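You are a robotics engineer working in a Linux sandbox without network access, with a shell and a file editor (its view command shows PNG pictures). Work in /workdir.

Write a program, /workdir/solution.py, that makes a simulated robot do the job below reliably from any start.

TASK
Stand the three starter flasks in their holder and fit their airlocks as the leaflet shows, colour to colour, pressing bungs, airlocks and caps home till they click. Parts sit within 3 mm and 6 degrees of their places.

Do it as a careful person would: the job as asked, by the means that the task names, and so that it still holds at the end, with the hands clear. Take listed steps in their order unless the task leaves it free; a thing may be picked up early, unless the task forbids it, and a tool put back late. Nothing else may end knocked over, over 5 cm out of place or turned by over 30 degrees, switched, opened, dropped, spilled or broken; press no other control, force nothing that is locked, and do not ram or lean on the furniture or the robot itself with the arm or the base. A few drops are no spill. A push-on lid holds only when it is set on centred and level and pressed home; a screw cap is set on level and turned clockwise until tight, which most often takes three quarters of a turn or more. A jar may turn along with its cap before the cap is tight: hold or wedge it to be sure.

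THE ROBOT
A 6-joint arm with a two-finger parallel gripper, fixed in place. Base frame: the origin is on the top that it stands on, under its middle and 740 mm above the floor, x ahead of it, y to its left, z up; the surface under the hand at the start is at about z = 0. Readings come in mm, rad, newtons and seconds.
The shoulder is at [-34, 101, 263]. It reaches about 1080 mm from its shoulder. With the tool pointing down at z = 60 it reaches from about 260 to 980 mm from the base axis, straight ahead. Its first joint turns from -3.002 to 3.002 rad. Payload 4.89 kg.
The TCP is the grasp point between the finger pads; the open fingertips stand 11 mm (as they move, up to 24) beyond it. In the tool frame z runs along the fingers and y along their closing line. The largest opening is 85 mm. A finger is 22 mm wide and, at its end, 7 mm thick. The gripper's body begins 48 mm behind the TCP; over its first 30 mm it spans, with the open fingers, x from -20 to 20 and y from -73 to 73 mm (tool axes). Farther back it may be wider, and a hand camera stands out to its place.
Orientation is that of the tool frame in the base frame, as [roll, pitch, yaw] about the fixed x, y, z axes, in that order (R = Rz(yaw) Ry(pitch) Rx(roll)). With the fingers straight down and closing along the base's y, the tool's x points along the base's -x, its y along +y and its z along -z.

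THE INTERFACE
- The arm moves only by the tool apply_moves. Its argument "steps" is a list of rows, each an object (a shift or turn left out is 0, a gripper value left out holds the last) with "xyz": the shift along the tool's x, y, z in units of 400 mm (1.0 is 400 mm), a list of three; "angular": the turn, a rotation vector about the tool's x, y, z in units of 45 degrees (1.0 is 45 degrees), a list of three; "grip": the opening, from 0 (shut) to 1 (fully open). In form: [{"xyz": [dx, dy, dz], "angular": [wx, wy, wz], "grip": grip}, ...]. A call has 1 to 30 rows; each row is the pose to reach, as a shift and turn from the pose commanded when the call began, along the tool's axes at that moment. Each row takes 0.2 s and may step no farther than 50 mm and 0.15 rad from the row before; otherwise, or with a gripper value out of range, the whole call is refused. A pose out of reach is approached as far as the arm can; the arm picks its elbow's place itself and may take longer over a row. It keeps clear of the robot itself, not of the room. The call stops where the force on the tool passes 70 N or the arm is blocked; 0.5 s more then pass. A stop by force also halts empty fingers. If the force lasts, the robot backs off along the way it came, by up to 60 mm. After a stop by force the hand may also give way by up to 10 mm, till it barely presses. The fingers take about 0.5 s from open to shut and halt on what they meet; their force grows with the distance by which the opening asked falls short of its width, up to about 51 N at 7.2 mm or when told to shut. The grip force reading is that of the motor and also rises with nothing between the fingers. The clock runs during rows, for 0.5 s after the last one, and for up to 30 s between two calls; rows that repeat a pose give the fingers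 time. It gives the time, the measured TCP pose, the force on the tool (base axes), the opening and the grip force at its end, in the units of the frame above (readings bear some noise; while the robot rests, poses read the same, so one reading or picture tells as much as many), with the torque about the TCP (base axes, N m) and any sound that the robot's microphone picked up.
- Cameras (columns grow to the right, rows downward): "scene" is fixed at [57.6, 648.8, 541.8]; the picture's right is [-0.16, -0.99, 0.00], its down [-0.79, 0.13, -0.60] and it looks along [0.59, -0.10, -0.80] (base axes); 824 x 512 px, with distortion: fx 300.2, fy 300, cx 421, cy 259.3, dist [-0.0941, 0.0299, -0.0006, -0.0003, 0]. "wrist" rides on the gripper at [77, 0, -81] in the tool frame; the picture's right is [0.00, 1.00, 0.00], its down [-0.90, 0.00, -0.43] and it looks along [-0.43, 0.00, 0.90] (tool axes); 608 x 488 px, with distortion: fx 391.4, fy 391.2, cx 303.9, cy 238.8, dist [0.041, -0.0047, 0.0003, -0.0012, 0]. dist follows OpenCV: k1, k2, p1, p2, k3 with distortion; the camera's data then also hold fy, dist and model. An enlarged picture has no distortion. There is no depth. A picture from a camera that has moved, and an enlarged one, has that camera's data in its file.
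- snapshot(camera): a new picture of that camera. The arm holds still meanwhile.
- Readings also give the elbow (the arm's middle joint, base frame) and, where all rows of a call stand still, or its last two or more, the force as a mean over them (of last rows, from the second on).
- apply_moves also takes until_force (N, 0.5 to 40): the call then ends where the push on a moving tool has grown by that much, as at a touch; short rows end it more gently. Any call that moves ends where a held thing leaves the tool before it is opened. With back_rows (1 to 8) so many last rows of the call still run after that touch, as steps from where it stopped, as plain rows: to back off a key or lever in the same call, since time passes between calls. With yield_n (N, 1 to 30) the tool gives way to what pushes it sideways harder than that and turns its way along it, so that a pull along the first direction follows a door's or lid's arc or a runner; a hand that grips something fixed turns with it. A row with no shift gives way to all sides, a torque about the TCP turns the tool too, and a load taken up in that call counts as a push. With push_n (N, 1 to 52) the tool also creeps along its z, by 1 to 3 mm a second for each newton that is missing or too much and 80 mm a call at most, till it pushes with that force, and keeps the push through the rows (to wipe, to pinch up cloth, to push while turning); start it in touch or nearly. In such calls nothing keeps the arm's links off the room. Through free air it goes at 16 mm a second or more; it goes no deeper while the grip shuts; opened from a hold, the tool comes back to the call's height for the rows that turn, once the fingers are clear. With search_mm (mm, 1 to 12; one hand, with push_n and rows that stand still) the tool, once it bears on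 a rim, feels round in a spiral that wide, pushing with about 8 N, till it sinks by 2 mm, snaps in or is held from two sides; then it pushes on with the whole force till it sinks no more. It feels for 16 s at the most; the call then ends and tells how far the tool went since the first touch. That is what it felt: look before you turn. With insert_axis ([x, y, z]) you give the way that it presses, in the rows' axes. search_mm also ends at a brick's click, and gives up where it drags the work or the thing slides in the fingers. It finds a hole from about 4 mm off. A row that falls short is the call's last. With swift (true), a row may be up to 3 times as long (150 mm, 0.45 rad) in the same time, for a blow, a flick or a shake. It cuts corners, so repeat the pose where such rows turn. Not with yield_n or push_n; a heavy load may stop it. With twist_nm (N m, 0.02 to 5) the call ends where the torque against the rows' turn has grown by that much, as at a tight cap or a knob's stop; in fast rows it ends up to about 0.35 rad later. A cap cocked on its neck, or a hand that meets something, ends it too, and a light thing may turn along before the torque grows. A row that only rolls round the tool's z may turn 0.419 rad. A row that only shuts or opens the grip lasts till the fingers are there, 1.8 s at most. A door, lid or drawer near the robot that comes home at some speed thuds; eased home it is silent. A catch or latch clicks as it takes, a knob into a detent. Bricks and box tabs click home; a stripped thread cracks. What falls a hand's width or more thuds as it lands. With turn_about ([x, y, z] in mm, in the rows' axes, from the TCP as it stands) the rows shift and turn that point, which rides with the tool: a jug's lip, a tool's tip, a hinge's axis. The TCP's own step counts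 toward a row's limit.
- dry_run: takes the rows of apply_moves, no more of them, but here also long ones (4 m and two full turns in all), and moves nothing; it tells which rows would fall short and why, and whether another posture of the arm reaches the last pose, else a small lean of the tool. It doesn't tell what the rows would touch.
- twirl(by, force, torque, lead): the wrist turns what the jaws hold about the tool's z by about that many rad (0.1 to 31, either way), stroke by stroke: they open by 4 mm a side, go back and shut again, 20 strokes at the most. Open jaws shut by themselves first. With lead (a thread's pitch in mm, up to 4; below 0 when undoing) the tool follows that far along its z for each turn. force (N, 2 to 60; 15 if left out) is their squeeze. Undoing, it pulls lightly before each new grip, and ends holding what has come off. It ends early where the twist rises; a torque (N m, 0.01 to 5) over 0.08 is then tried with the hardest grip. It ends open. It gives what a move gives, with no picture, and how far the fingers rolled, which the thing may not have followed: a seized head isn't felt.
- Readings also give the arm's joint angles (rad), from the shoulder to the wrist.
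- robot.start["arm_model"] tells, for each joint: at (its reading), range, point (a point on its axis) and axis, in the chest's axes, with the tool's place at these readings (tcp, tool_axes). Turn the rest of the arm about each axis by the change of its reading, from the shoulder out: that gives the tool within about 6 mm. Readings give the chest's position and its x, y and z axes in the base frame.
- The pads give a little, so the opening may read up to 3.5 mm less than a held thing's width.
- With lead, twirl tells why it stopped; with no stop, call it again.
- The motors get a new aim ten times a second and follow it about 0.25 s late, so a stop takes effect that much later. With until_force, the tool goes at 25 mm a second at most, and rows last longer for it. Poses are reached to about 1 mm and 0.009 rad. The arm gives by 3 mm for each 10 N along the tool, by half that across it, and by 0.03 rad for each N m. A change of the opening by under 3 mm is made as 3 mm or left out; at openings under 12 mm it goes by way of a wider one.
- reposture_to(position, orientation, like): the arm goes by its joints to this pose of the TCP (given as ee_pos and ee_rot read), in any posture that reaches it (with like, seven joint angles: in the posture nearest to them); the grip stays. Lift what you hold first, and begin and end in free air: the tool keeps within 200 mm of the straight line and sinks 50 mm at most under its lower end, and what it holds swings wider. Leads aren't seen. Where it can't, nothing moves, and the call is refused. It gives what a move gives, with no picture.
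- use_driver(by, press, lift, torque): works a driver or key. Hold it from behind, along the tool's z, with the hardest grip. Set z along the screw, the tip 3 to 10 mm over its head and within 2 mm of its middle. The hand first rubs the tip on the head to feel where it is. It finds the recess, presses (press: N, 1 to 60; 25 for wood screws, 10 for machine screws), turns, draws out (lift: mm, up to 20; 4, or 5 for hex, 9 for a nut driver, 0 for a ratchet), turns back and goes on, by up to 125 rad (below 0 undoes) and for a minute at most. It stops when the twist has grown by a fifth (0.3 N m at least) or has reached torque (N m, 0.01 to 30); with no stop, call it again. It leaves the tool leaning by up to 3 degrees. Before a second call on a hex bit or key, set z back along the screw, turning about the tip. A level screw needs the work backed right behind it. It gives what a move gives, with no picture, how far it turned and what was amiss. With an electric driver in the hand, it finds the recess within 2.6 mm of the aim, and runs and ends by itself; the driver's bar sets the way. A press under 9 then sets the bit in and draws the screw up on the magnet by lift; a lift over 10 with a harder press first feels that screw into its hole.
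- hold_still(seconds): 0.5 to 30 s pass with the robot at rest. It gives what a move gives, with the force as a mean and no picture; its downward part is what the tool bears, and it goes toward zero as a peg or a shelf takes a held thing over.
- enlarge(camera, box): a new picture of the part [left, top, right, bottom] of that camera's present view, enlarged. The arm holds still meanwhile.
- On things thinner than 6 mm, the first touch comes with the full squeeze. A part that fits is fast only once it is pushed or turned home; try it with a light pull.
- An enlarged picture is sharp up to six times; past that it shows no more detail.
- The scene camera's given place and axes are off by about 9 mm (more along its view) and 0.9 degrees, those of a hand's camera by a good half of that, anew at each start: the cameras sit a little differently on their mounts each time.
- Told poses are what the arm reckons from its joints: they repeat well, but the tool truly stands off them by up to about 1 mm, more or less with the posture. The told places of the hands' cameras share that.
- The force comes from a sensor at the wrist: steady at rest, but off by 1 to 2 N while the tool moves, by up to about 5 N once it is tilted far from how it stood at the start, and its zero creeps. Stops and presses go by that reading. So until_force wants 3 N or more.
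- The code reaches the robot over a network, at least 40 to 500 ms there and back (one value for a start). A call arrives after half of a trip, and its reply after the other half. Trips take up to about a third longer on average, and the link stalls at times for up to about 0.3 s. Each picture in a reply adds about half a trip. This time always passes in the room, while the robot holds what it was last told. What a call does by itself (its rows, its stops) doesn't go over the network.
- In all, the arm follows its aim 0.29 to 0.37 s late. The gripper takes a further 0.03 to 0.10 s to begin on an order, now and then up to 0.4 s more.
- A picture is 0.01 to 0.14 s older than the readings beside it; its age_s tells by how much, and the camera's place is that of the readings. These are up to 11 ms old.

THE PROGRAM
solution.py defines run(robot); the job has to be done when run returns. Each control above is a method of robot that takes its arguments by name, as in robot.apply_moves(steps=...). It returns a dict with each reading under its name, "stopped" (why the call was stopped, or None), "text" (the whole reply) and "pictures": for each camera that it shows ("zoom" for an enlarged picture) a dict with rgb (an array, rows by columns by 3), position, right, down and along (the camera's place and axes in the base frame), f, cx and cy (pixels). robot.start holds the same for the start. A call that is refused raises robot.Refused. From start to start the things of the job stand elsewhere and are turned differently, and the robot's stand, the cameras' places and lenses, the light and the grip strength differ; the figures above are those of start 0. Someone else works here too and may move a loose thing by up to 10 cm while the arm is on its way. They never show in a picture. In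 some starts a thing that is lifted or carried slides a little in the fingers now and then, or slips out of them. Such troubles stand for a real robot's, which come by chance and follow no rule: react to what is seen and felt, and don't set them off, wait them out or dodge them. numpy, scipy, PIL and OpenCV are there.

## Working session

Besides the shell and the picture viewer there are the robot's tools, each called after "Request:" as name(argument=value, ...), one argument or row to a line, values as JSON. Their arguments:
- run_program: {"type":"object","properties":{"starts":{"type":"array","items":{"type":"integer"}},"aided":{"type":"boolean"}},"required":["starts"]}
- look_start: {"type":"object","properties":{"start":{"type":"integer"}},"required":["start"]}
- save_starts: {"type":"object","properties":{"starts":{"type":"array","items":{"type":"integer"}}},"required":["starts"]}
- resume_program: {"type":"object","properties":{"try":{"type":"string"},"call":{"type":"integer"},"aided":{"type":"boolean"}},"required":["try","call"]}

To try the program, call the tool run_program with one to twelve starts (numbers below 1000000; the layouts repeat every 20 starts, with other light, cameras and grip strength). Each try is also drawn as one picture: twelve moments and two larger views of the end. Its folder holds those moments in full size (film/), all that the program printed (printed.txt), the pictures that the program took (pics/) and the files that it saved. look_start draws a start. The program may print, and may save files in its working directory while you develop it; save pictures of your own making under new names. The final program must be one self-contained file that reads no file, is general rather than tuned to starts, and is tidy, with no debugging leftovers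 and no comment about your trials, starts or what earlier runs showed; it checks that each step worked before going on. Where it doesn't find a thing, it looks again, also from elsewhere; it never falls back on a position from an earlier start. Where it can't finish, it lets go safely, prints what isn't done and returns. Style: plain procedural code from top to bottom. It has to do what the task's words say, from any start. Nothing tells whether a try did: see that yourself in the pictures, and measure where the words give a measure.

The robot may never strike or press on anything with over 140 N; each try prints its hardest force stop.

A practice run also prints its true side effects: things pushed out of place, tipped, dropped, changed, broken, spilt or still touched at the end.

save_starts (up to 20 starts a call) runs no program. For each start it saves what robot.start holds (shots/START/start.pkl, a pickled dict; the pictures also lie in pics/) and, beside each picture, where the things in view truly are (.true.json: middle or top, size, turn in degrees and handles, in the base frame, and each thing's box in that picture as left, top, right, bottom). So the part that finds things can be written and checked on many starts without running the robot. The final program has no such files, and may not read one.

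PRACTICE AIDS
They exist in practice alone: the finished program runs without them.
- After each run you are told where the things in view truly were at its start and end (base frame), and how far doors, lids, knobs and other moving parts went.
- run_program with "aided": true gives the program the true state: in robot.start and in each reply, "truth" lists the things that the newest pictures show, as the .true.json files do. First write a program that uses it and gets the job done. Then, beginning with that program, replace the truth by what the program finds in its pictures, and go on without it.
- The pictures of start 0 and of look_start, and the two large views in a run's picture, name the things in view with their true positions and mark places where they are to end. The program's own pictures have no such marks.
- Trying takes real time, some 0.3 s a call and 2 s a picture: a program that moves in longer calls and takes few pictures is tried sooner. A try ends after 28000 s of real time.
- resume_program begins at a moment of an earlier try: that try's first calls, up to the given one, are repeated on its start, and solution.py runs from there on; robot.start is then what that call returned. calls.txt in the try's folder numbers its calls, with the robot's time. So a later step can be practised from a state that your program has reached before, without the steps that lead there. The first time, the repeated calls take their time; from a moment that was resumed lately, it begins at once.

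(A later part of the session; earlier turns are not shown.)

```bash
cd /workdir; cat dev/p4_plan.py; cat dev/dev.py
```

```text
# ---------------------------------------------------------------- planning

STEPS = ("flask", "bung", "airlock", "bell", "cap")
WIDTHS = {"flask": 35.0, "bung": 38.0, "airlock": 33.5, "bell": 21.5, "cap": 41.0}
SEATS = {"flask": 0.0, "bung": 120.0, "airlock": 124.0, "bell": 158.0, "cap": 209.0}  # over the flask's bottom
# Ways to hold a part: (the lowest height that the fingertips reach, how far they reach past its axis,
# the hand's leans from that axis in degrees, a drawback).
HOLDS = {
    "flask": [(113, 14, (0, 15, 30, 45), 0), (113, 7, (45, 53, 60), 10)],
    "bung": [(22, 0, (0, 12, 24, 36), 0), (22, 5, (50, 65, 80), 20)],
    "airlock": [(52, 9, (45, 60, 75, 90), 0), (66, 9, (45, 60, 75, 90), 8), (38, 9, (60, 75, 90), 8),
                (76, 0, (0, 20), 0), (44, 9, (105, 120, 135), 20), (58, 4, (60, 75, 90, 105, 120), 25)],
    "bell": [(33, 0, (0, 12, 24, 36), 0), (33, 5, (50, 65), 20)],
    "cap": [(1.5, 0, (0, 12, 24, 36), 0), (1.5, 5, (50, 65), 20)],
}
STEM_HOLD, STEM_WIDTH = (2, 5, (75, 90, 105), 60), 8.5  # to draw an airlock out of a corner
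# The flasks are a tight fit. In the middle pocket one comes to rest leaning: (shift, turn) in the holder's axes.
POCKET_FIT = {"red": ((-0.4, -0.3, 0), (0, 0, 0)), "yellow": ((-1.5, -1.4, 2.8), (-0.057, 0.061, 0)),
              "blue": ((0, 0, 0), (0, 0, 0))}
STAND_OFF, HOVER = 70.0, 46.0


def part_named(kind, colour):
    return next(part for part in S.parts if (part["kind"], part["colour"]) == (kind, colour))


def column(colour):
    return [thing for thing in known_things() if thing["colour"] == colour and thing["state"] == "fitted"]


def seat_of(part):
    """The part as it is to end: in or on its flask once that stands, and else where that flask is to stand."""
    base = part_named("flask", part["colour"])
    if base["state"] != "fitted":
        shift, twist = POCKET_FIT[part["colour"]]
        base = {"o": to_world(S.holder, np.add(shift, (pocket_x(part["colour"]), 0, POCKET_FLOOR))),
                "R": S.holder["R"] @ turn(twist)}
    return dict(part, o=on_axis(base, SEATS[part["kind"]]), R=base["R"], state="fitted")


def release_pose(grasp, goal):
    """Where a part is let go. The fingers don't fit into an airlock, so a bell is let go plumb over its seat."""
    if goal["kind"] == "bell" and goal["state"] == "fitted":
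        rim = SEATS["airlock"] + CONES["airlock"][-1][2] - SEATS["bell"]
        return dict(goal, o=goal["o"] + (rim + 2 - grasp["lowest"]) * UP)
    return goal


def grasps_for(part, holds):
    """The part's pose in the tool's axes, for each way to hold it."""
    grasps = []
    for hold in holds:
        lowest, past, leans, drawback = hold
        width = STEM_WIDTH if hold is STEM_HOLD else WIDTHS[part["kind"]]
        for lean in np.radians(np.union1d(leans, np.negative(leans))):
            R = turn([0, np.pi + lean, 0])
            x = 6 * np.sign(lean) * (past < 7)
            height = lowest + past * abs(np.cos(lean)) + (11 - abs(x)) * abs(np.sin(lean))
            grip = np.array([x, 0, fingertip(width) - past])
            cost = drawback + (0 if part["kind"] == "airlock" else 15 * abs(lean))
            grasps.append(dict(part, o=grip - height * R[:, 2], R=R, lowest=lowest, height=height, width=width, cost=cost))
    return sorted(grasps, key=lambda grasp: grasp["cost"])


def hand_pose(pose, grasp, spins=0.0):
    """The tool's pose that brings a grasped part to a pose, turned about its own axis by each of the spins."""
    R = pose["R"] @ turn(np.multiply.outer(spins, UP)) @ grasp["R"].T
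    return pose["o"] - R @ grasp["o"], R


def crowding(p, R, opening, held, touching, least):
    """For rows of tool poses: a cost that grows near things and near the joints' limits; infinite if too near."""
    q = joints_for(p, R)
    cost, valid = np.full(len(q), np.inf), in_range(q)
    if valid.any():
        q = q[valid]
        fingers, rest = clearance(q, opening, held, touching)
        cramp = np.maximum(0.25 - np.minimum(q - JOINT_LOW, JOINT_HIGH - q), 0).sum(1)
        cost[valid] = (np.interp(fingers - least, (-2, 0, 6), (70, 18, 0), left=np.inf)
                       + np.interp(rest, (3, 7, 28), (70, 21, 0), left=np.inf) + 60 * cramp)
    return cost


def plan_reach(part, pose, grasp):
    """The best way for the hand to be at a part's pose: free to come or go empty, and free to go or come loaded."""
    fitted = pose["state"] == "fitted"
    touching = [part] + (column(part["colour"]) if fitted else [])
    supports = touching + [S.holder] + [thing for thing in S.fixtures if thing["kind"] == "stand"]
    out = axis_of(pose) if fitted or axis_of(pose)[2] > 0.95 else UP
    width, spins = grasp["width"], np.arange(48) * np.pi / 24
    p, R = hand_pose(pose, grasp, spins)
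    cost = 8 * angle_between(R[..., 2], -UP) + crowding(p, R, width, None, touching, 2)
    if fitted and part["kind"] == "flask":  # it will be turned either way in its pocket
        cost = np.max([np.roll(cost, k) for k in range(-2, 3)], 0)
    for height in (HOVER, HOVER / 2, 8):
        live = np.isfinite(cost)
        if not live.any():
            return None
        cost[live] += crowding(p[live] + height * out, R[live], width, grasp, supports, -2) / 3
    live = np.isfinite(cost)
    p, R, spins, cost = p[live], R[live], spins[live], cost[live]
    best = None
    for spare, rise, drawback in ((18, 0, 0), (18, 1, 4), (9, 0, 14), (9, 1, 18), (5.5, 0, 45)):
        if len(p) and (best is None or best["cost"] > cost.min() + drawback):
            away = STAND_OFF * unit(rise * UP - R[..., 2])
            total = cost + drawback + np.max([crowding(p + share * away, R, width + spare, None, touching, 2)
                                              for share in (0, 0.15, 0.35, 0.6, 1)], 0)
            detours = np.linalg.norm((joints_for(p, R) - joints_for(S.aim_p, S.aim_R)) * JOINT_LEVER, axis=1)
            i = np.argmin(total + detours / 250)
            if total[i] < (np.inf if best is None else best["cost"]):
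                best = {"cost": total[i], "spin": spins[i], "away": away[i], "out": out, "opening": width + spare}
    return best


def plan_move(part, goals, least=np.inf):
    """The best (grasp, way to pick the part up, goal) for taking it to one of the goals, or None if none costs less."""
    best = None
    by_stem = part["kind"] == "airlock" and goals[0]["state"] == "loose"
    for grasp in grasps_for(part, HOLDS[part["kind"]] + [STEM_HOLD] * by_stem):
        pick = plan_reach(part, part, grasp) if grasp["cost"] < least else None
        for goal in goals:
            if pick is not None and grasp["cost"] + pick["cost"] < least:
                place = plan_reach(part, release_pose(grasp, goal), grasp)
                if place is not None and grasp["cost"] + pick["cost"] + place["cost"] < least:
                    best, least = (grasp, pick, goal), grasp["cost"] + pick["cost"] + place["cost"]
    return best


def free_spots(part):
    """Poses on the bare table at which a part is easy to take and out of the way."""
    grid = to_world(S.holder, grid_of((-420, -290), (400, 300), 0, 20.0)).reshape(-1, 3)
    others = [thing for thing in known_things() if thing is not part] + [seat_of(f) for f in S.parts if f["kind"] == "flask"]
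    room = np.min([distance_to(thing, grid + z * UP) for thing in others for z in (10, 100)], 0)
    reach = np.linalg.norm(grid[:, :2], axis=1)
    cost = (4 * np.maximum(110 - room, 0) + 2 * np.maximum(abs(reach - 560) - 120, 0)
            + 0.1 * np.linalg.norm(grid - part["o"], axis=1))
    spots = []
    for _ in range(3):
        place = grid[cost.argmin()]
        cost[np.linalg.norm(grid - place, axis=1) < 90] = np.inf
        if part["kind"] == "airlock":
            axis = -unit(place)
            spots.append(dict(part, o=place + 17 * UP - 52 * axis, R=align(UP, axis), state="loose", flat=True))
        else:
            spots.append(dict(part, o=place, R=np.eye(3), state="loose"))
    return spots


def is_in_the_way(part):
    """Whether a loose part lies where a flask is to stand, or would be hard to take once the flasks stand there."""
    points = to_world(part, skin(part))
    flasks = [other for other in S.parts if other["kind"] == "flask" and other["state"] != "fitted" and other is not part]
    if not flasks or distance_to(S.holder, points).min() > 45:
        return False
    if any(distance_to(seat_of(flask), points).min() < 8 for flask in flasks):
        return True
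    earlier = [other for other in S.parts if STEPS.index(other["kind"]) < STEPS.index(part["kind"])]
    present = [dict(other) for other in earlier]
    for other in earlier:
        other.update(seat_of(other))
    plan = plan_move(part, [seat_of(part)])
    for other, state in zip(earlier, present):
        other.update(state)
    return bool(earlier) and (plan is None or plan[0]["cost"] + plan[1]["cost"] > 45)


# ================================================================ development hooks (not part of the final program)
import pickle, time, os, copy
np.set_printoptions(precision=1, suppress=True, linewidth=200)
D = types.SimpleNamespace(calls=0, truth=[], n=0, verbose=VERBOSE)
NAMES = {'flask': 'taped flask', 'bung': 'bung', 'airlock': 'banded airlock', 'bell': 'white airlock bell', 'cap': 'dust cap'}

class Proxy:
    def __init__(self, robot): self.r = robot; self.start = robot.start; self.Refused = robot.Refused
    def __getattr__(self, name):
        def call(**kw):
            D.calls += 1
            reply = getattr(self.r, name)(**kw)
            if reply.get('truth') and name == 'snapshot': D.truth = reply['truth']
            if name == 'snapshot': D.raw = reply['pictures']['wrist']
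            return reply
        return call

def state():
    return copy.deepcopy({k: v for k, v in vars(S).items() if k not in ('robot', 'reply', 'faces')})

def true_of(part):
    c = [t for t in D.truth if NAMES[part['kind']] in t['name'] and (part['kind'] == 'bell' or part['colour'] in t['name'])]
    return min(c, key=lambda t: np.linalg.norm(t['centre'] - middle_of(part))) if c else None

def err(part):
    t = true_of(part)
    a = axis_of(part)
    return f"[{name_of(part)} est {middle_of(part)} tilt {np.degrees(np.arccos(min(1, a[2]))):.1f}" + (f" err {middle_of(part) - t['centre']} true tilt {t['tilt']} z {t['foot_top_z']}]" if t else "]")

def wrap(name, before=None, after=None):
    old = globals()[name]
    def new(*a, **k):
        if before: before(*a, **k)
        out = old(*a, **k)
        if after: after(out, *a, **k)
        return out
    globals()[name] = new

def say(level, *a):
    text = ' '.join(str(x) for x in a)
    if level <= D.verbose: print(text)
    with open('full.txt', 'a') as f: f.write(text + '\n')

def on_picture(pic):
    D.n += 1
    os.makedirs('log', exist_ok=True)
    pickle.dump((D.raw, state(), D.truth), open(f'log/p{D.calls:04d}.pkl', 'wb'))

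def checkpoint(tag):
    def f(part, *a):
        os.makedirs('log', exist_ok=True)
        pickle.dump(state(), open(f'log/c{D.calls:04d}.pkl', 'wb'))
        say(1, f"== {tag} {name_of(part)} {part['colour']} call {D.calls} t {S.reply['time']} cpu {time.process_time():.0f}")
    return f

def on_send(ok, poses, **k):
    extra = f" h {S.held['o']}" if S.held is not None else ''
    say(3, f"    {D.calls} t{S.reply['time']} n{len(poses)} {k or ''} p {S.p} off {S.p - S.aim_p} F {S.force} T {np.array(S.reply['torque']).round(2).tolist()} w {S.width}{extra} {S.reply.get('heard') or ''} {(S.reply['stopped'] or '')[:60]}")

def on_plan(plan, part, goals, *a):
    if plan is None: say(2, '  plan: none for', name_of(part)); return
    g, pick, goal = plan
    say(2, f"  plan {name_of(part)}: lean {np.degrees(np.arctan2(-g['R'][0, 2], -g['R'][2, 2])):.0f} lowest {g['lowest']} cost {g['cost']:.0f}+{pick['cost']:.0f} open {pick['opening']} away {pick['away']}")

wrap('take_picture', after=on_picture)
wrap('fit', before=checkpoint('fit'), after=lambda out, part: say(1, '  done', 'clicked' if S.clicked else 'NO CLICK', err(part)))
wrap('move_aside', before=checkpoint('aside'), after=lambda out, part: say(1, '  done', err(part)))
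wrap('send', after=on_send)
wrap('plan_move', after=on_plan)
wrap('look_again', after=lambda out, part: say(2, f'  look {D.calls}: moved {out:.1f}', err(part)))
wrap('look_at_load', before=lambda part, goal: setattr(D, 'g', dict(S.grasp)),
     after=lambda out, part, goal: say(2, f'  load {D.calls}: shift', on_axis(S.grasp, S.grasp['height']) - on_axis(D.g, D.g['height']), 'turn', np.degrees(turn_vector(S.grasp['R'] @ D.g['R'].T)), err(part), *[err(c) for c in column(part['colour'])[-1:]]))
wrap('survey', after=lambda out: say(1, 'survey', S.holder['o'], S.mount[:3], np.degrees(S.mount[3:]), [f['kind'] for f in S.fixtures], 'lost', [name_of(p) for p in S.parts if p['state'] == 'lost']))
wrap('search', before=lambda part, *a: say(1, '  SEARCH', name_of(part), D.calls))

wrap('recover', before=lambda part: say(1, '  RECOVER', name_of(part), D.calls, S.p, S.width))
wrap('press_down', before=checkpoint('press'))
_run = run
def run(robot):
    robot = Proxy(robot)
    if RESUME:
        D.calls = int(RESUME[-8:-4])
        S.robot, S.faces = robot, {}
        vars(S).update(pickle.load(open(RESUME, 'rb')))
        p, R = S.p, S.R
        S.reply = dict(robot.start)
        (experiment if "experiment" in globals() else lambda: (work(), finish()))()
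    else:
        _run(robot)

def on_finish(out):
    for t in D.truth:
        if 'flask' in t['name']:
            c = t['name'].split()[0]
            say(0, 'END', c, 'tilt', t['tilt'], t['foot_top_z'], 'centre in holder', to_local(S.holder, np.array(t['centre'])) - (pocket_x(c), 0, 0), 'est', to_local(S.holder, middle_of(part_named('flask', c))) - (pocket_x(c), 0, 0))
    say(0, 'cpu', round(time.process_time()))
wrap('finish', after=on_finish)

def on_settle(out, seat):
    say(1, '  settled', D.calls, 'height', round(height_over(seat), 2))
wrap('settle', after=on_settle)
```

```bash
cd /workdir; cat dev/p5_job.py
```

```text
# ---------------------------------------------------------------- looking about

# Places on the bench, in the holder's axes, whose views together cover it.
BENCH_VIEWS = ((-240, -130), (30, -140), (300, -130), (300, 210), (30, 130), (-240, 210))
SEEN = 0.3  # the least likeness of a part that is where it is thought to be


def view(target, distance, earlier=()):
    """A list with a picture of a place, taken from another side than the earlier ones; empty if there is no way."""
    try:
        travel(*viewpoint(target, distance, [unit(camera(pic)[0] - target) for pic in earlier]))
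    except Trouble:
        return []
    return [take_picture()]


def view_bench(earlier=()):
    places = [to_world(S.holder, (x, y, 0)) for x, y in BENCH_VIEWS]
    pics = []
    while places:
        nearest = int(np.argmin([np.linalg.norm(place - S.p) for place in places]))
        pics += view(places.pop(nearest), 480, earlier)
    return pics


def locate_holder():
    """Find the holder in the fixed camera's picture, or else by turning the hand, and then from close by."""
    fit, S.holder = find_holder([prepare(S.robot.start["pictures"]["scene"], False)])
    slide(np.r_[S.p[:2], max(S.p[2], 360)], step=ROW_MM)
    pics = []
    for attempt in range(4):
        if fit > 0.1:
            pics += view(S.holder["o"], 480, pics)
        else:
            slide(S.aim_p, turn((1.4, -2.8, -1.4, 2.8)[attempt] * UP) @ S.aim_R)
            pics.append(take_picture())
        fit, S.holder = find_holder(pics or [take_picture()], cell=5.0)
        if fit > 0.25:
            adjust(pics, [on_table(S.holder, 20)], (14, 8, 4))
            return pics
        fit = 0
    raise Trouble("the holder was not found")


def survey():
    """Find the holder, the parts and the fixtures, and how the camera sits on the hand."""
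    close = locate_holder()
    S.keep_out = BENCH_GEAR + UNSEEN
    wide = view_bench()
    for _ in range(2):
        close += view(S.holder["o"], 340, close)
    pics = wide + close
    table = top_view(pics, [chroma(pic) for pic in pics], to_world(S.holder, grid_of((-380, -300), (400, 180), 0, 10.0)))
    S.cast = np.median(table.reshape(-1, 2), 0) - TABLE_CHROMA
    for pic in pics:
        classify(pic, S.cast)
    adjust(pics, [on_table(S.holder)], (14, 10, 6, 3, 2), calibrate=True)
    S.mount_slack = 2.0
    find_fixtures(pics)
    S.parts = [dict(new_thing(kind, colour, S.holder["o"], np.eye(3)), state="lost", failures=0)
               for kind in ("flask", "bung", "cap", "airlock", "bell") for colour in COLOURS]
    found = [part for part in S.parts if find_part(pics, part)]
    adjust(pics, [on_table(S.holder)] + [at_rest(part) for part in found], (4, 3, 2), calibrate=True)
    if len(found) < len(S.parts):
        pics += view_bench(wide)
        for part in S.parts:
            if part["state"] == "lost":
                find_part(pics, part)
    S.keep_out = BENCH_GEAR


def search(part, fallen=True):
    """Look for a part round the place where it was, on its seat if it was over that, and then all over the bench."""
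    last, part["state"] = middle_of(part), "lost"
    pics = []
    for distance in (400, 340, 440):
        pics += view(last * (1, 1, 0), distance, pics)
        if len(pics) > 1 and find_part(pics, part, last, fallen):
            return
    if np.linalg.norm(to_local(seat_of(part), last)[:2]) < 50 and find_on_seat(part):
        return
    if not find_part(view_bench(pics) + pics, part, None, True):
        raise Trouble("it was not found")


def shows_bell(pics, seat):
    """Whether the bright top of a bell shows inside an airlock."""
    light = [[sample(pic["light"], project(pic, to_world(seat, circle(r, length_of(seat), 24)))[None]) for pic in pics]
             for r in (5, 15)]
    return np.median(light[0]) > 1.15 * np.median(light[1])


def find_on_seat(part):
    """See whether a part has dropped onto its own seat."""
    if part["kind"] == "flask" or part_named(STEPS[STEPS.index(part["kind"]) - 1], part["colour"])["state"] != "fitted":
        return False
    seat = seat_of(part)
    pics = view(on_axis(seat, length_of(seat)), 240)
    if part["kind"] == "bell":
        part.update(seat, state="fitted" if pics and shows_bell(pics, seat) else "lost")
    elif pics:
        pics += view(middle_of(seat), 240, pics)
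        part.update(seat, o=on_axis(seat, ENTRY[part["kind"]] / 2), state="seated")
        adjust(pics, [freedom([part], part["o"], seat["R"], (1, 1, 6), (0.05, 0.05, 0))], (16, 8, 4, 2))
        if weigh(*likeness(pics, part)) < SEEN:
            part["state"] = "lost"
    return part["state"] != "lost"


def look_again(part):
    """Measure a loose part in a new picture; gives how far it was from where it was thought to be."""
    pics, before = [take_picture()], dict(part)
    adjust(pics, [at_rest(part)], (12, 6, 3, 2))
    if weigh(*likeness(pics, part)) < SEEN:
        part.update(before)
        if not find_part(pics, part, middle_of(part)):
            search(part, False)
            return np.inf
    return max(np.linalg.norm(on_axis(part, h) - on_axis(before, h)) for h in (0, length_of(part)))


def measure_column(pics, colour, lean=0.003):
    parts = column(colour)
    adjust(pics, [freedom(parts, parts[0]["o"], np.eye(3), (0.7, 0.7, 0.2), (lean, lean, 0))], (8, 4, 2, 2))


def look_at_load(part, goal):
    """Measure in one picture how the held part sits in the fingers and where the things stand that it goes into.

    That it has slid down or swung between the fingers is believed only where this fits the picture clearly better."""
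    pics, start, grip = [take_picture()], dict(part), on_axis(part, S.grasp["height"])
    swung = 0.95 if S.grasp["tries"] > 1 else 0.77
    fits = []
    for drop, swing, belief in ((0, 0, 1), (5, 0, 0.92), (10, 0, 0.92), (2, 0.14, swung), (2, -0.14, swung)):
        pivot, twist, shift = grip - drop * UP, turn(swing * S.R[:, 1]), 3 if drop else 1.5
        part.update(o=pivot + twist @ (start["o"] - grip), R=twist @ start["R"])
        group = freedom([part], pivot, S.R, (shift, 0.5, shift), (0.005, 0.06 if swing else 0.005, 0.005))
        fits.append((belief * (adjust(pics, [group], (12, 6, 3, 2))[0] + 20), dict(part)))
    part.update(max(fits, key=lambda fit: fit[0])[1])
    S.grasp.update(o=(part["o"] - S.p) @ S.R, R=S.R.T @ part["R"])
    if goal["state"] == "fitted" and part["kind"] != "flask":
        measure_column(pics, part["colour"])


# ---------------------------------------------------------------- handling

GIVE = np.array([0.2, 0.2, 0.4])  # mm for each N, along the tool's axes
ENTRY = {"flask": 16.0, "bung": 20.0, "airlock": 28.0, "bell": 31.0, "cap": 9.0}  # how far a part goes into or over its seat
PLAY = {"bung": 2.0, "airlock": 1.1, "cap": 0.9}  # how far off its seat a part still finds its way
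PRESS = {"flask": 20.0, "bung": 62.0, "airlock": 62.0, "cap": 62.0}


def fills_hand(grasp):
    return max(grasp["width"] - 12, 4) < S.width < grasp["width"] + 5


def check_hold():
    if not fills_hand(S.grasp):
        raise Trouble("it slipped from the fingers")


def back_off():
    """Leave the close quarters that the hand has gone into."""
    way, S.way_out = S.way_out, None
    if way is not None:
        slide(S.aim_p + way, step=17)


def pick_up(part, goals):
    """Take a part in a grasp that suits one of the goals; gives that goal."""
    for _ in range(6):
        plan = plan_move(part, goals)
        if plan is None:
            raise Trouble("there is no room to take it")
        grasp, pick, goal = plan
        p, R = hand_pose(part, grasp, pick["spin"])
        S.opening = pick["opening"]
        travel(p + pick["away"], R)
        if look_again(part) < 5:
            break
    else:
        raise Trouble("it is not where it was seen")
    p, R = hand_pose(part, grasp, pick["spin"])
    steer(p + 0.5 * pick["away"], R, step=18)
    S.way_out = pick["away"]
    if not steer(p, R, until_force=8):
        raise Trouble("the fingers met something")
    set_opening(0)
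    if not fills_hand(grasp):
        set_opening(pick["opening"])
        raise Trouble("the fingers did not take it")
    S.grasp = dict(grasp, o=grasp["o"] + (p - S.p) @ S.R * (1, 0, 1), tries=0)
    S.held, S.way_out, part["state"] = part, HOVER * pick["out"], "held"
    back_off()
    check_hold()
    return goal


def bring(pose, *heights, **options):
    """Take the held part straight to one height over a pose after the other, with the least turn of the hand."""
    R = align(axis_of(S.held), axis_of(pose)) @ S.R
    out = axis_of(pose) if pose["state"] == "fitted" else UP
    poses = [(S.aim_p, S.aim_R)]
    for height in heights:
        p = pose["o"] + height * out - R @ S.grasp["o"]
        poses += straight(*poses[-1], p + S.aim_p - S.p, R @ S.R.T @ S.aim_R, 20)
    return send(poses[1:], **options)


def carry(part, goal):
    """Bring the held part over its goal, true to it by sight; gives the pose at which to let go, and the way off."""
    S.grasp["tries"] += 1
    for _ in range(4):
        pose = release_pose(S.grasp, seat_of(part) if goal["state"] == "fitted" else goal)
        place = plan_reach(part, pose, S.grasp)
        if place is None:
            raise Trouble("there is no room to put it down")
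        p, R = hand_pose(pose, S.grasp, place["spin"])
        travel(p + HOVER * place["out"], R)
        check_hold()
        before = part["o"]
        look_at_load(part, goal)
        if np.linalg.norm(part["o"] - before) < 5:
            break
    S.way_out = HOVER * place["out"]
    return release_pose(S.grasp, seat_of(part) if goal["state"] == "fitted" else goal), place


def height_over(pose):
    return (S.held["o"] - pose["o"]) @ axis_of(pose)


def push_with(force, axis, rest):
    """Shift the aim so that the tool bears this force along an axis, and none across it."""
    return slide(S.aim_p + S.R @ (GIVE * ((S.force - rest - force * axis) @ S.R)))


def press(most, axis, rest):
    """Press along an axis, harder step by step, till it clicks or the force is reached."""
    for force in np.linspace(0, most, round(most / 8) + 1)[1:]:
        if S.clicked or not push_with(force, axis, rest):
            break


def feel_in(part, seat):
    """Lower the held part into its seat. Where it meets the rim, try the likeliest spot that is left."""
    entry, play = ENTRY[part["kind"]], PLAY[part["kind"]]
    grid = grid_of((-8, -4), (8.1, 4.1), 0, 1 / 3).reshape(-1, 3)
    chances = np.exp(-np.linalg.norm(grid / (1.5, 0.8, 1), axis=1))  # the fingers hold it truest along their closing line
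    nearby = np.exp(-(np.linalg.norm(grid[:, None] - grid, axis=-1) / play) ** 4)
    spots = seat["o"] + grid[:, :2] @ [np.cross(S.R[:, 1], axis_of(seat)), S.R[:, 1]]
    for _ in range(22):
        spot = dict(seat, o=spots[np.argmax(nearby @ chances)])
        bring(spot, height_over(seat) + 1.5, height_over(seat) + 1, -6, until_force=5)
        check_hold()
        if S.clicked or height_over(seat) < entry - 4:
            return
        if height_over(seat) > entry + 6:
            break
        chances *= 1 - 0.9 * nearby[np.linalg.norm(spots - part["o"], axis=1).argmin()]
    raise Trouble("it did not go in")


def settle(seat):
    """A flask has sixteen flats and sinks deepest at one turn for each: set it down at several turns to find that."""
    axis, pivot, p, R = axis_of(seat), S.held["o"], S.aim_p, S.aim_R

    def height_at(spin):
        twist = turn(spin * axis)
        turned, lifted = pivot + twist @ (p - pivot), S.aim_p + 20 * axis
        send([(lifted, S.aim_R)] * 2 + straight(lifted, S.aim_R, turned + 20 * axis, twist @ R, 20)
             + [(turned + height * axis, twist @ R) for height in (20, 12, 6, 0, 0)])
        check_hold()
        return height_over(seat)

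    spins = np.array([-3, -1, 1, 3]) * np.pi / 64
    heights = np.array([height_at(spin) for spin in spins])
    height_at(np.angle(-heights @ np.exp(16j * spins)) / 16)


def let_go(place):
    """Open the fingers and draw back."""
    S.held["state"] = "loose"
    S.held = S.grasp = None
    set_opening(place["opening"])
    S.way_out = place["away"]
    back_off()


def check_column(part):
    """See that a part stands where it belongs, on a flask that stands in its pocket."""
    kind, part["state"] = part["kind"], "fitted"
    pics = [take_picture()]
    measure_column(pics, part["colour"], 0.03 if kind in ("flask", "bung") else 0.003)
    if kind == "flask":
        floor = POCKET_FLOOR + CONES["flask"][0][1] * angle_between(axis_of(part), UP)  # a leaning one stands on its edge
        off = to_local(S.holder, part["o"]) - (pocket_x(part["colour"]), 0, floor)
        if np.linalg.norm(off) > 6 or angle_between(axis_of(part), UP) > 0.13:
            part["state"] = "loose"
            raise Trouble("it does not stand well in its pocket")
        part["o"][2] = floor
    like, amount = likeness(pics, part)
    if not shows_bell(pics, part) if kind == "bell" else amount > 0.3 and like < 0:
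        part["state"] = "loose"
        raise Trouble("it is not to be seen in its place")


def fit(part):
    """Take a part to its seat, press it home and check it."""
    kind = part["kind"]
    if S.held is None:
        pick_up(part, [seat_of(part)])
    seat, place = carry(part, seat_of(part))
    bring(seat, ENTRY[kind] + 5)
    rest, S.clicked = S.force, False
    if kind == "bell":
        if bring(seat, ENTRY[kind] + 4, 1, until_force=4):
            bring(seat, 0, until_force=4)
    elif kind == "flask":
        bring(seat, ENTRY[kind] + 4, -6, until_force=5)
        press(PRESS[kind], axis_of(seat), rest)
        settle(seat)
    else:
        feel_in(part, seat)
        press(PRESS[kind], axis_of(seat), rest)
    if kind != "bell":
        push_with(1, axis_of(seat), rest)
    check_hold()
    if kind in ("flask", "bell") and height_over(seat) > 4:
        raise Trouble("it did not go in")
    let_go(place)
    if kind != "flask":
        part.update(seat_of(part), state="seated")
    if kind in ("flask", "bell") or S.clicked:
        check_column(part)


def press_down(part):
    """Press a part that rests on its seat home with the fingertips."""
    seat = seat_of(part)
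    pushes = grasps_for(part, [(length_of(part), 0, (0, 12, 24, 36, 48), 0)])
    ways = [(push, way) for push in pushes if (way := plan_reach(part, seat, push))]
    if not ways:
        raise Trouble("there is no room to press it")
    push, way = min(ways, key=lambda pair: pair[0]["cost"] + pair[1]["cost"])
    p, R = hand_pose(seat, push, way["spin"])
    S.opening = 25.0
    travel(p + HOVER * axis_of(seat), R)
    rest, S.clicked, S.way_out = S.force, False, way["away"]
    steer(p - 5 * axis_of(seat), R, until_force=5)
    press(PRESS[part["kind"]], axis_of(seat), rest)
    slide(S.p + 6 * axis_of(seat))
    back_off()
    if not S.clicked:
        raise Trouble("it did not click")
    part.update(seat)
    check_column(part)


def move_aside(part):
    """Put a part down on a free spot of the table."""
    spots = free_spots(part)
    if S.held is None:
        spots = [pick_up(part, spots)]
    spot, place = carry(part, next((spot for spot in spots if plan_reach(part, spot, S.grasp)), spots[0]))
    bring(spot, 12)
    bring(spot, -6, until_force=4)
    check_hold()
    let_go(place)
    part.update(spot)
    look_again(part)


def make_room(part):
    """Move a part aside if that is easy, and else the nearest loose one that can be taken."""
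    part["failures"] += 1
    gaps = [(distance_to(part, to_world(other, skin(other))).min(), other) for other in S.parts
            if other["state"] == "loose" and other is not part]
    neighbours = [(other, np.inf) for gap, other in sorted(gaps, key=lambda pair: pair[0]) if gap < 70]
    for other, most in [(part, 140)] + neighbours + [(part, np.inf)]:
        if plan_move(other, free_spots(other), most) is not None:
            return move_aside(other)
    raise Trouble("there is no room to take it")


def recover(part):
    """After a step has failed, get the hand clear; a part that it doesn't hold has to be looked for anew."""
    if S.held is not None and not fills_hand(S.grasp):
        part, S.held, S.grasp = S.held, None, None
        S.way_out = 40 * UP
    back_off()
    if S.held is None and part["state"] not in ("seated", "fitted"):
        part["state"] = "lost"


# ---------------------------------------------------------------- the job

TRIES = 8


def begin(robot):
    S.robot, S.held, S.grasp, S.way_out, S.clicked, S.opening = robot, None, None, None, False, 85.0
    S.fixtures, S.parts, S.faces = [], [], {}
    S.keep_out = BENCH_GEAR + UNSEEN + [((-2000, WALL - 60, 0), (2000, WALL, 2000))]
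    S.mount, S.mount_slack, S.cast = np.zeros(6), 7.0, np.zeros(2)
    S.random = np.random.default_rng(0)
    note(robot.start)
    S.aim_p, S.aim_R = S.p, S.R
    wrist = robot.start["pictures"]["wrist"]
    S.camera_place = (np.array(wrist["position"]) - S.p) @ S.R
    S.camera_axes = turn(turn_vector(np.array([wrist["right"], wrist["down"], wrist["along"]]) @ S.R))


def given_up(part):
    """Whether this part, or one that goes under it, has failed too often."""
    return any(other["colour"] == part["colour"] and other["state"] != "fitted" and other["failures"] >= TRIES
               and STEPS.index(other["kind"]) <= STEPS.index(part["kind"]) for other in S.parts)


def next_part():
    """The part to fit next: of the first step that isn't done, the one whose seat is farthest off."""
    for kind in STEPS:
        waiting = [part for part in S.parts if part["kind"] == kind and part["state"] != "fitted" and not given_up(part)]
        if waiting:
            return max(waiting, key=lambda part: (part["state"] in ("held", "seated"), np.linalg.norm(seat_of(part)["o"][:2])))
    return None


def work():
    """Fit one part after the other, and deal with whatever comes between."""
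    for _ in range(100):
        part = next_part()
        if part is None and S.held is None or S.held is not None and S.held["failures"] > TRIES + 2:
            return
        lost = [other for other in S.parts if other["state"] == "lost" and not given_up(other)]
        blocking = [other for other in S.parts if other["state"] == "loose" and other["failures"] < TRIES
                    and is_in_the_way(other)]
        if S.held is not None:
            again = S.held is part and not blocking and S.grasp["tries"] < 2 and S.grasp["width"] != STEM_WIDTH
            part, action = S.held, fit if again else move_aside
        elif lost:
            part, action = lost[0], search
        elif part["state"] == "seated":
            action = press_down
        elif blocking:
            part, action = blocking[0], make_room
        else:
            plan = plan_move(part, [seat_of(part)], np.inf if part["failures"] else 200)
            action = make_room if plan is None or part["failures"] % 4 == 3 else fit
        try:
            action(part)
        except Trouble as trouble:
            print(f"{name_of(part)}: {trouble}")
            part["failures"] += 1
            recover(part)


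def finish():
    """Set down whatever is still held, take the hand clear and look the work over."""
    if S.held is not None:
        slide(S.aim_p - (S.held["o"][2] + 40) * UP, until_force=4)
        let_go({"opening": 70, "away": -STAND_OFF * S.R[:, 2]})
    pics = view(on_axis(S.holder, 150), 430)
    if not pics:
        slide(S.aim_p + 100 * UP)
    for colour in COLOURS:
        if pics and column(colour):
            measure_column(pics, colour)
    for part in [part for colour in COLOURS for part in column(colour)]:
        like, amount = likeness(pics, part)
        if amount > 0.3 and like < 0:
            part["state"] = "lost"


def run(robot):
    begin(robot)
    try:
        survey()
        work()
        finish()
    except Trouble as trouble:
        print(f"Stopped: {trouble}.")
    left = [f"{colour} {kind}" for kind in STEPS for colour in COLOURS
            if not S.parts or part_named(kind, colour)["state"] != "fitted"]
    print("Not done: " + ", ".join(left) if left else "All three flasks stand in the holder with their airlocks fitted.")
```

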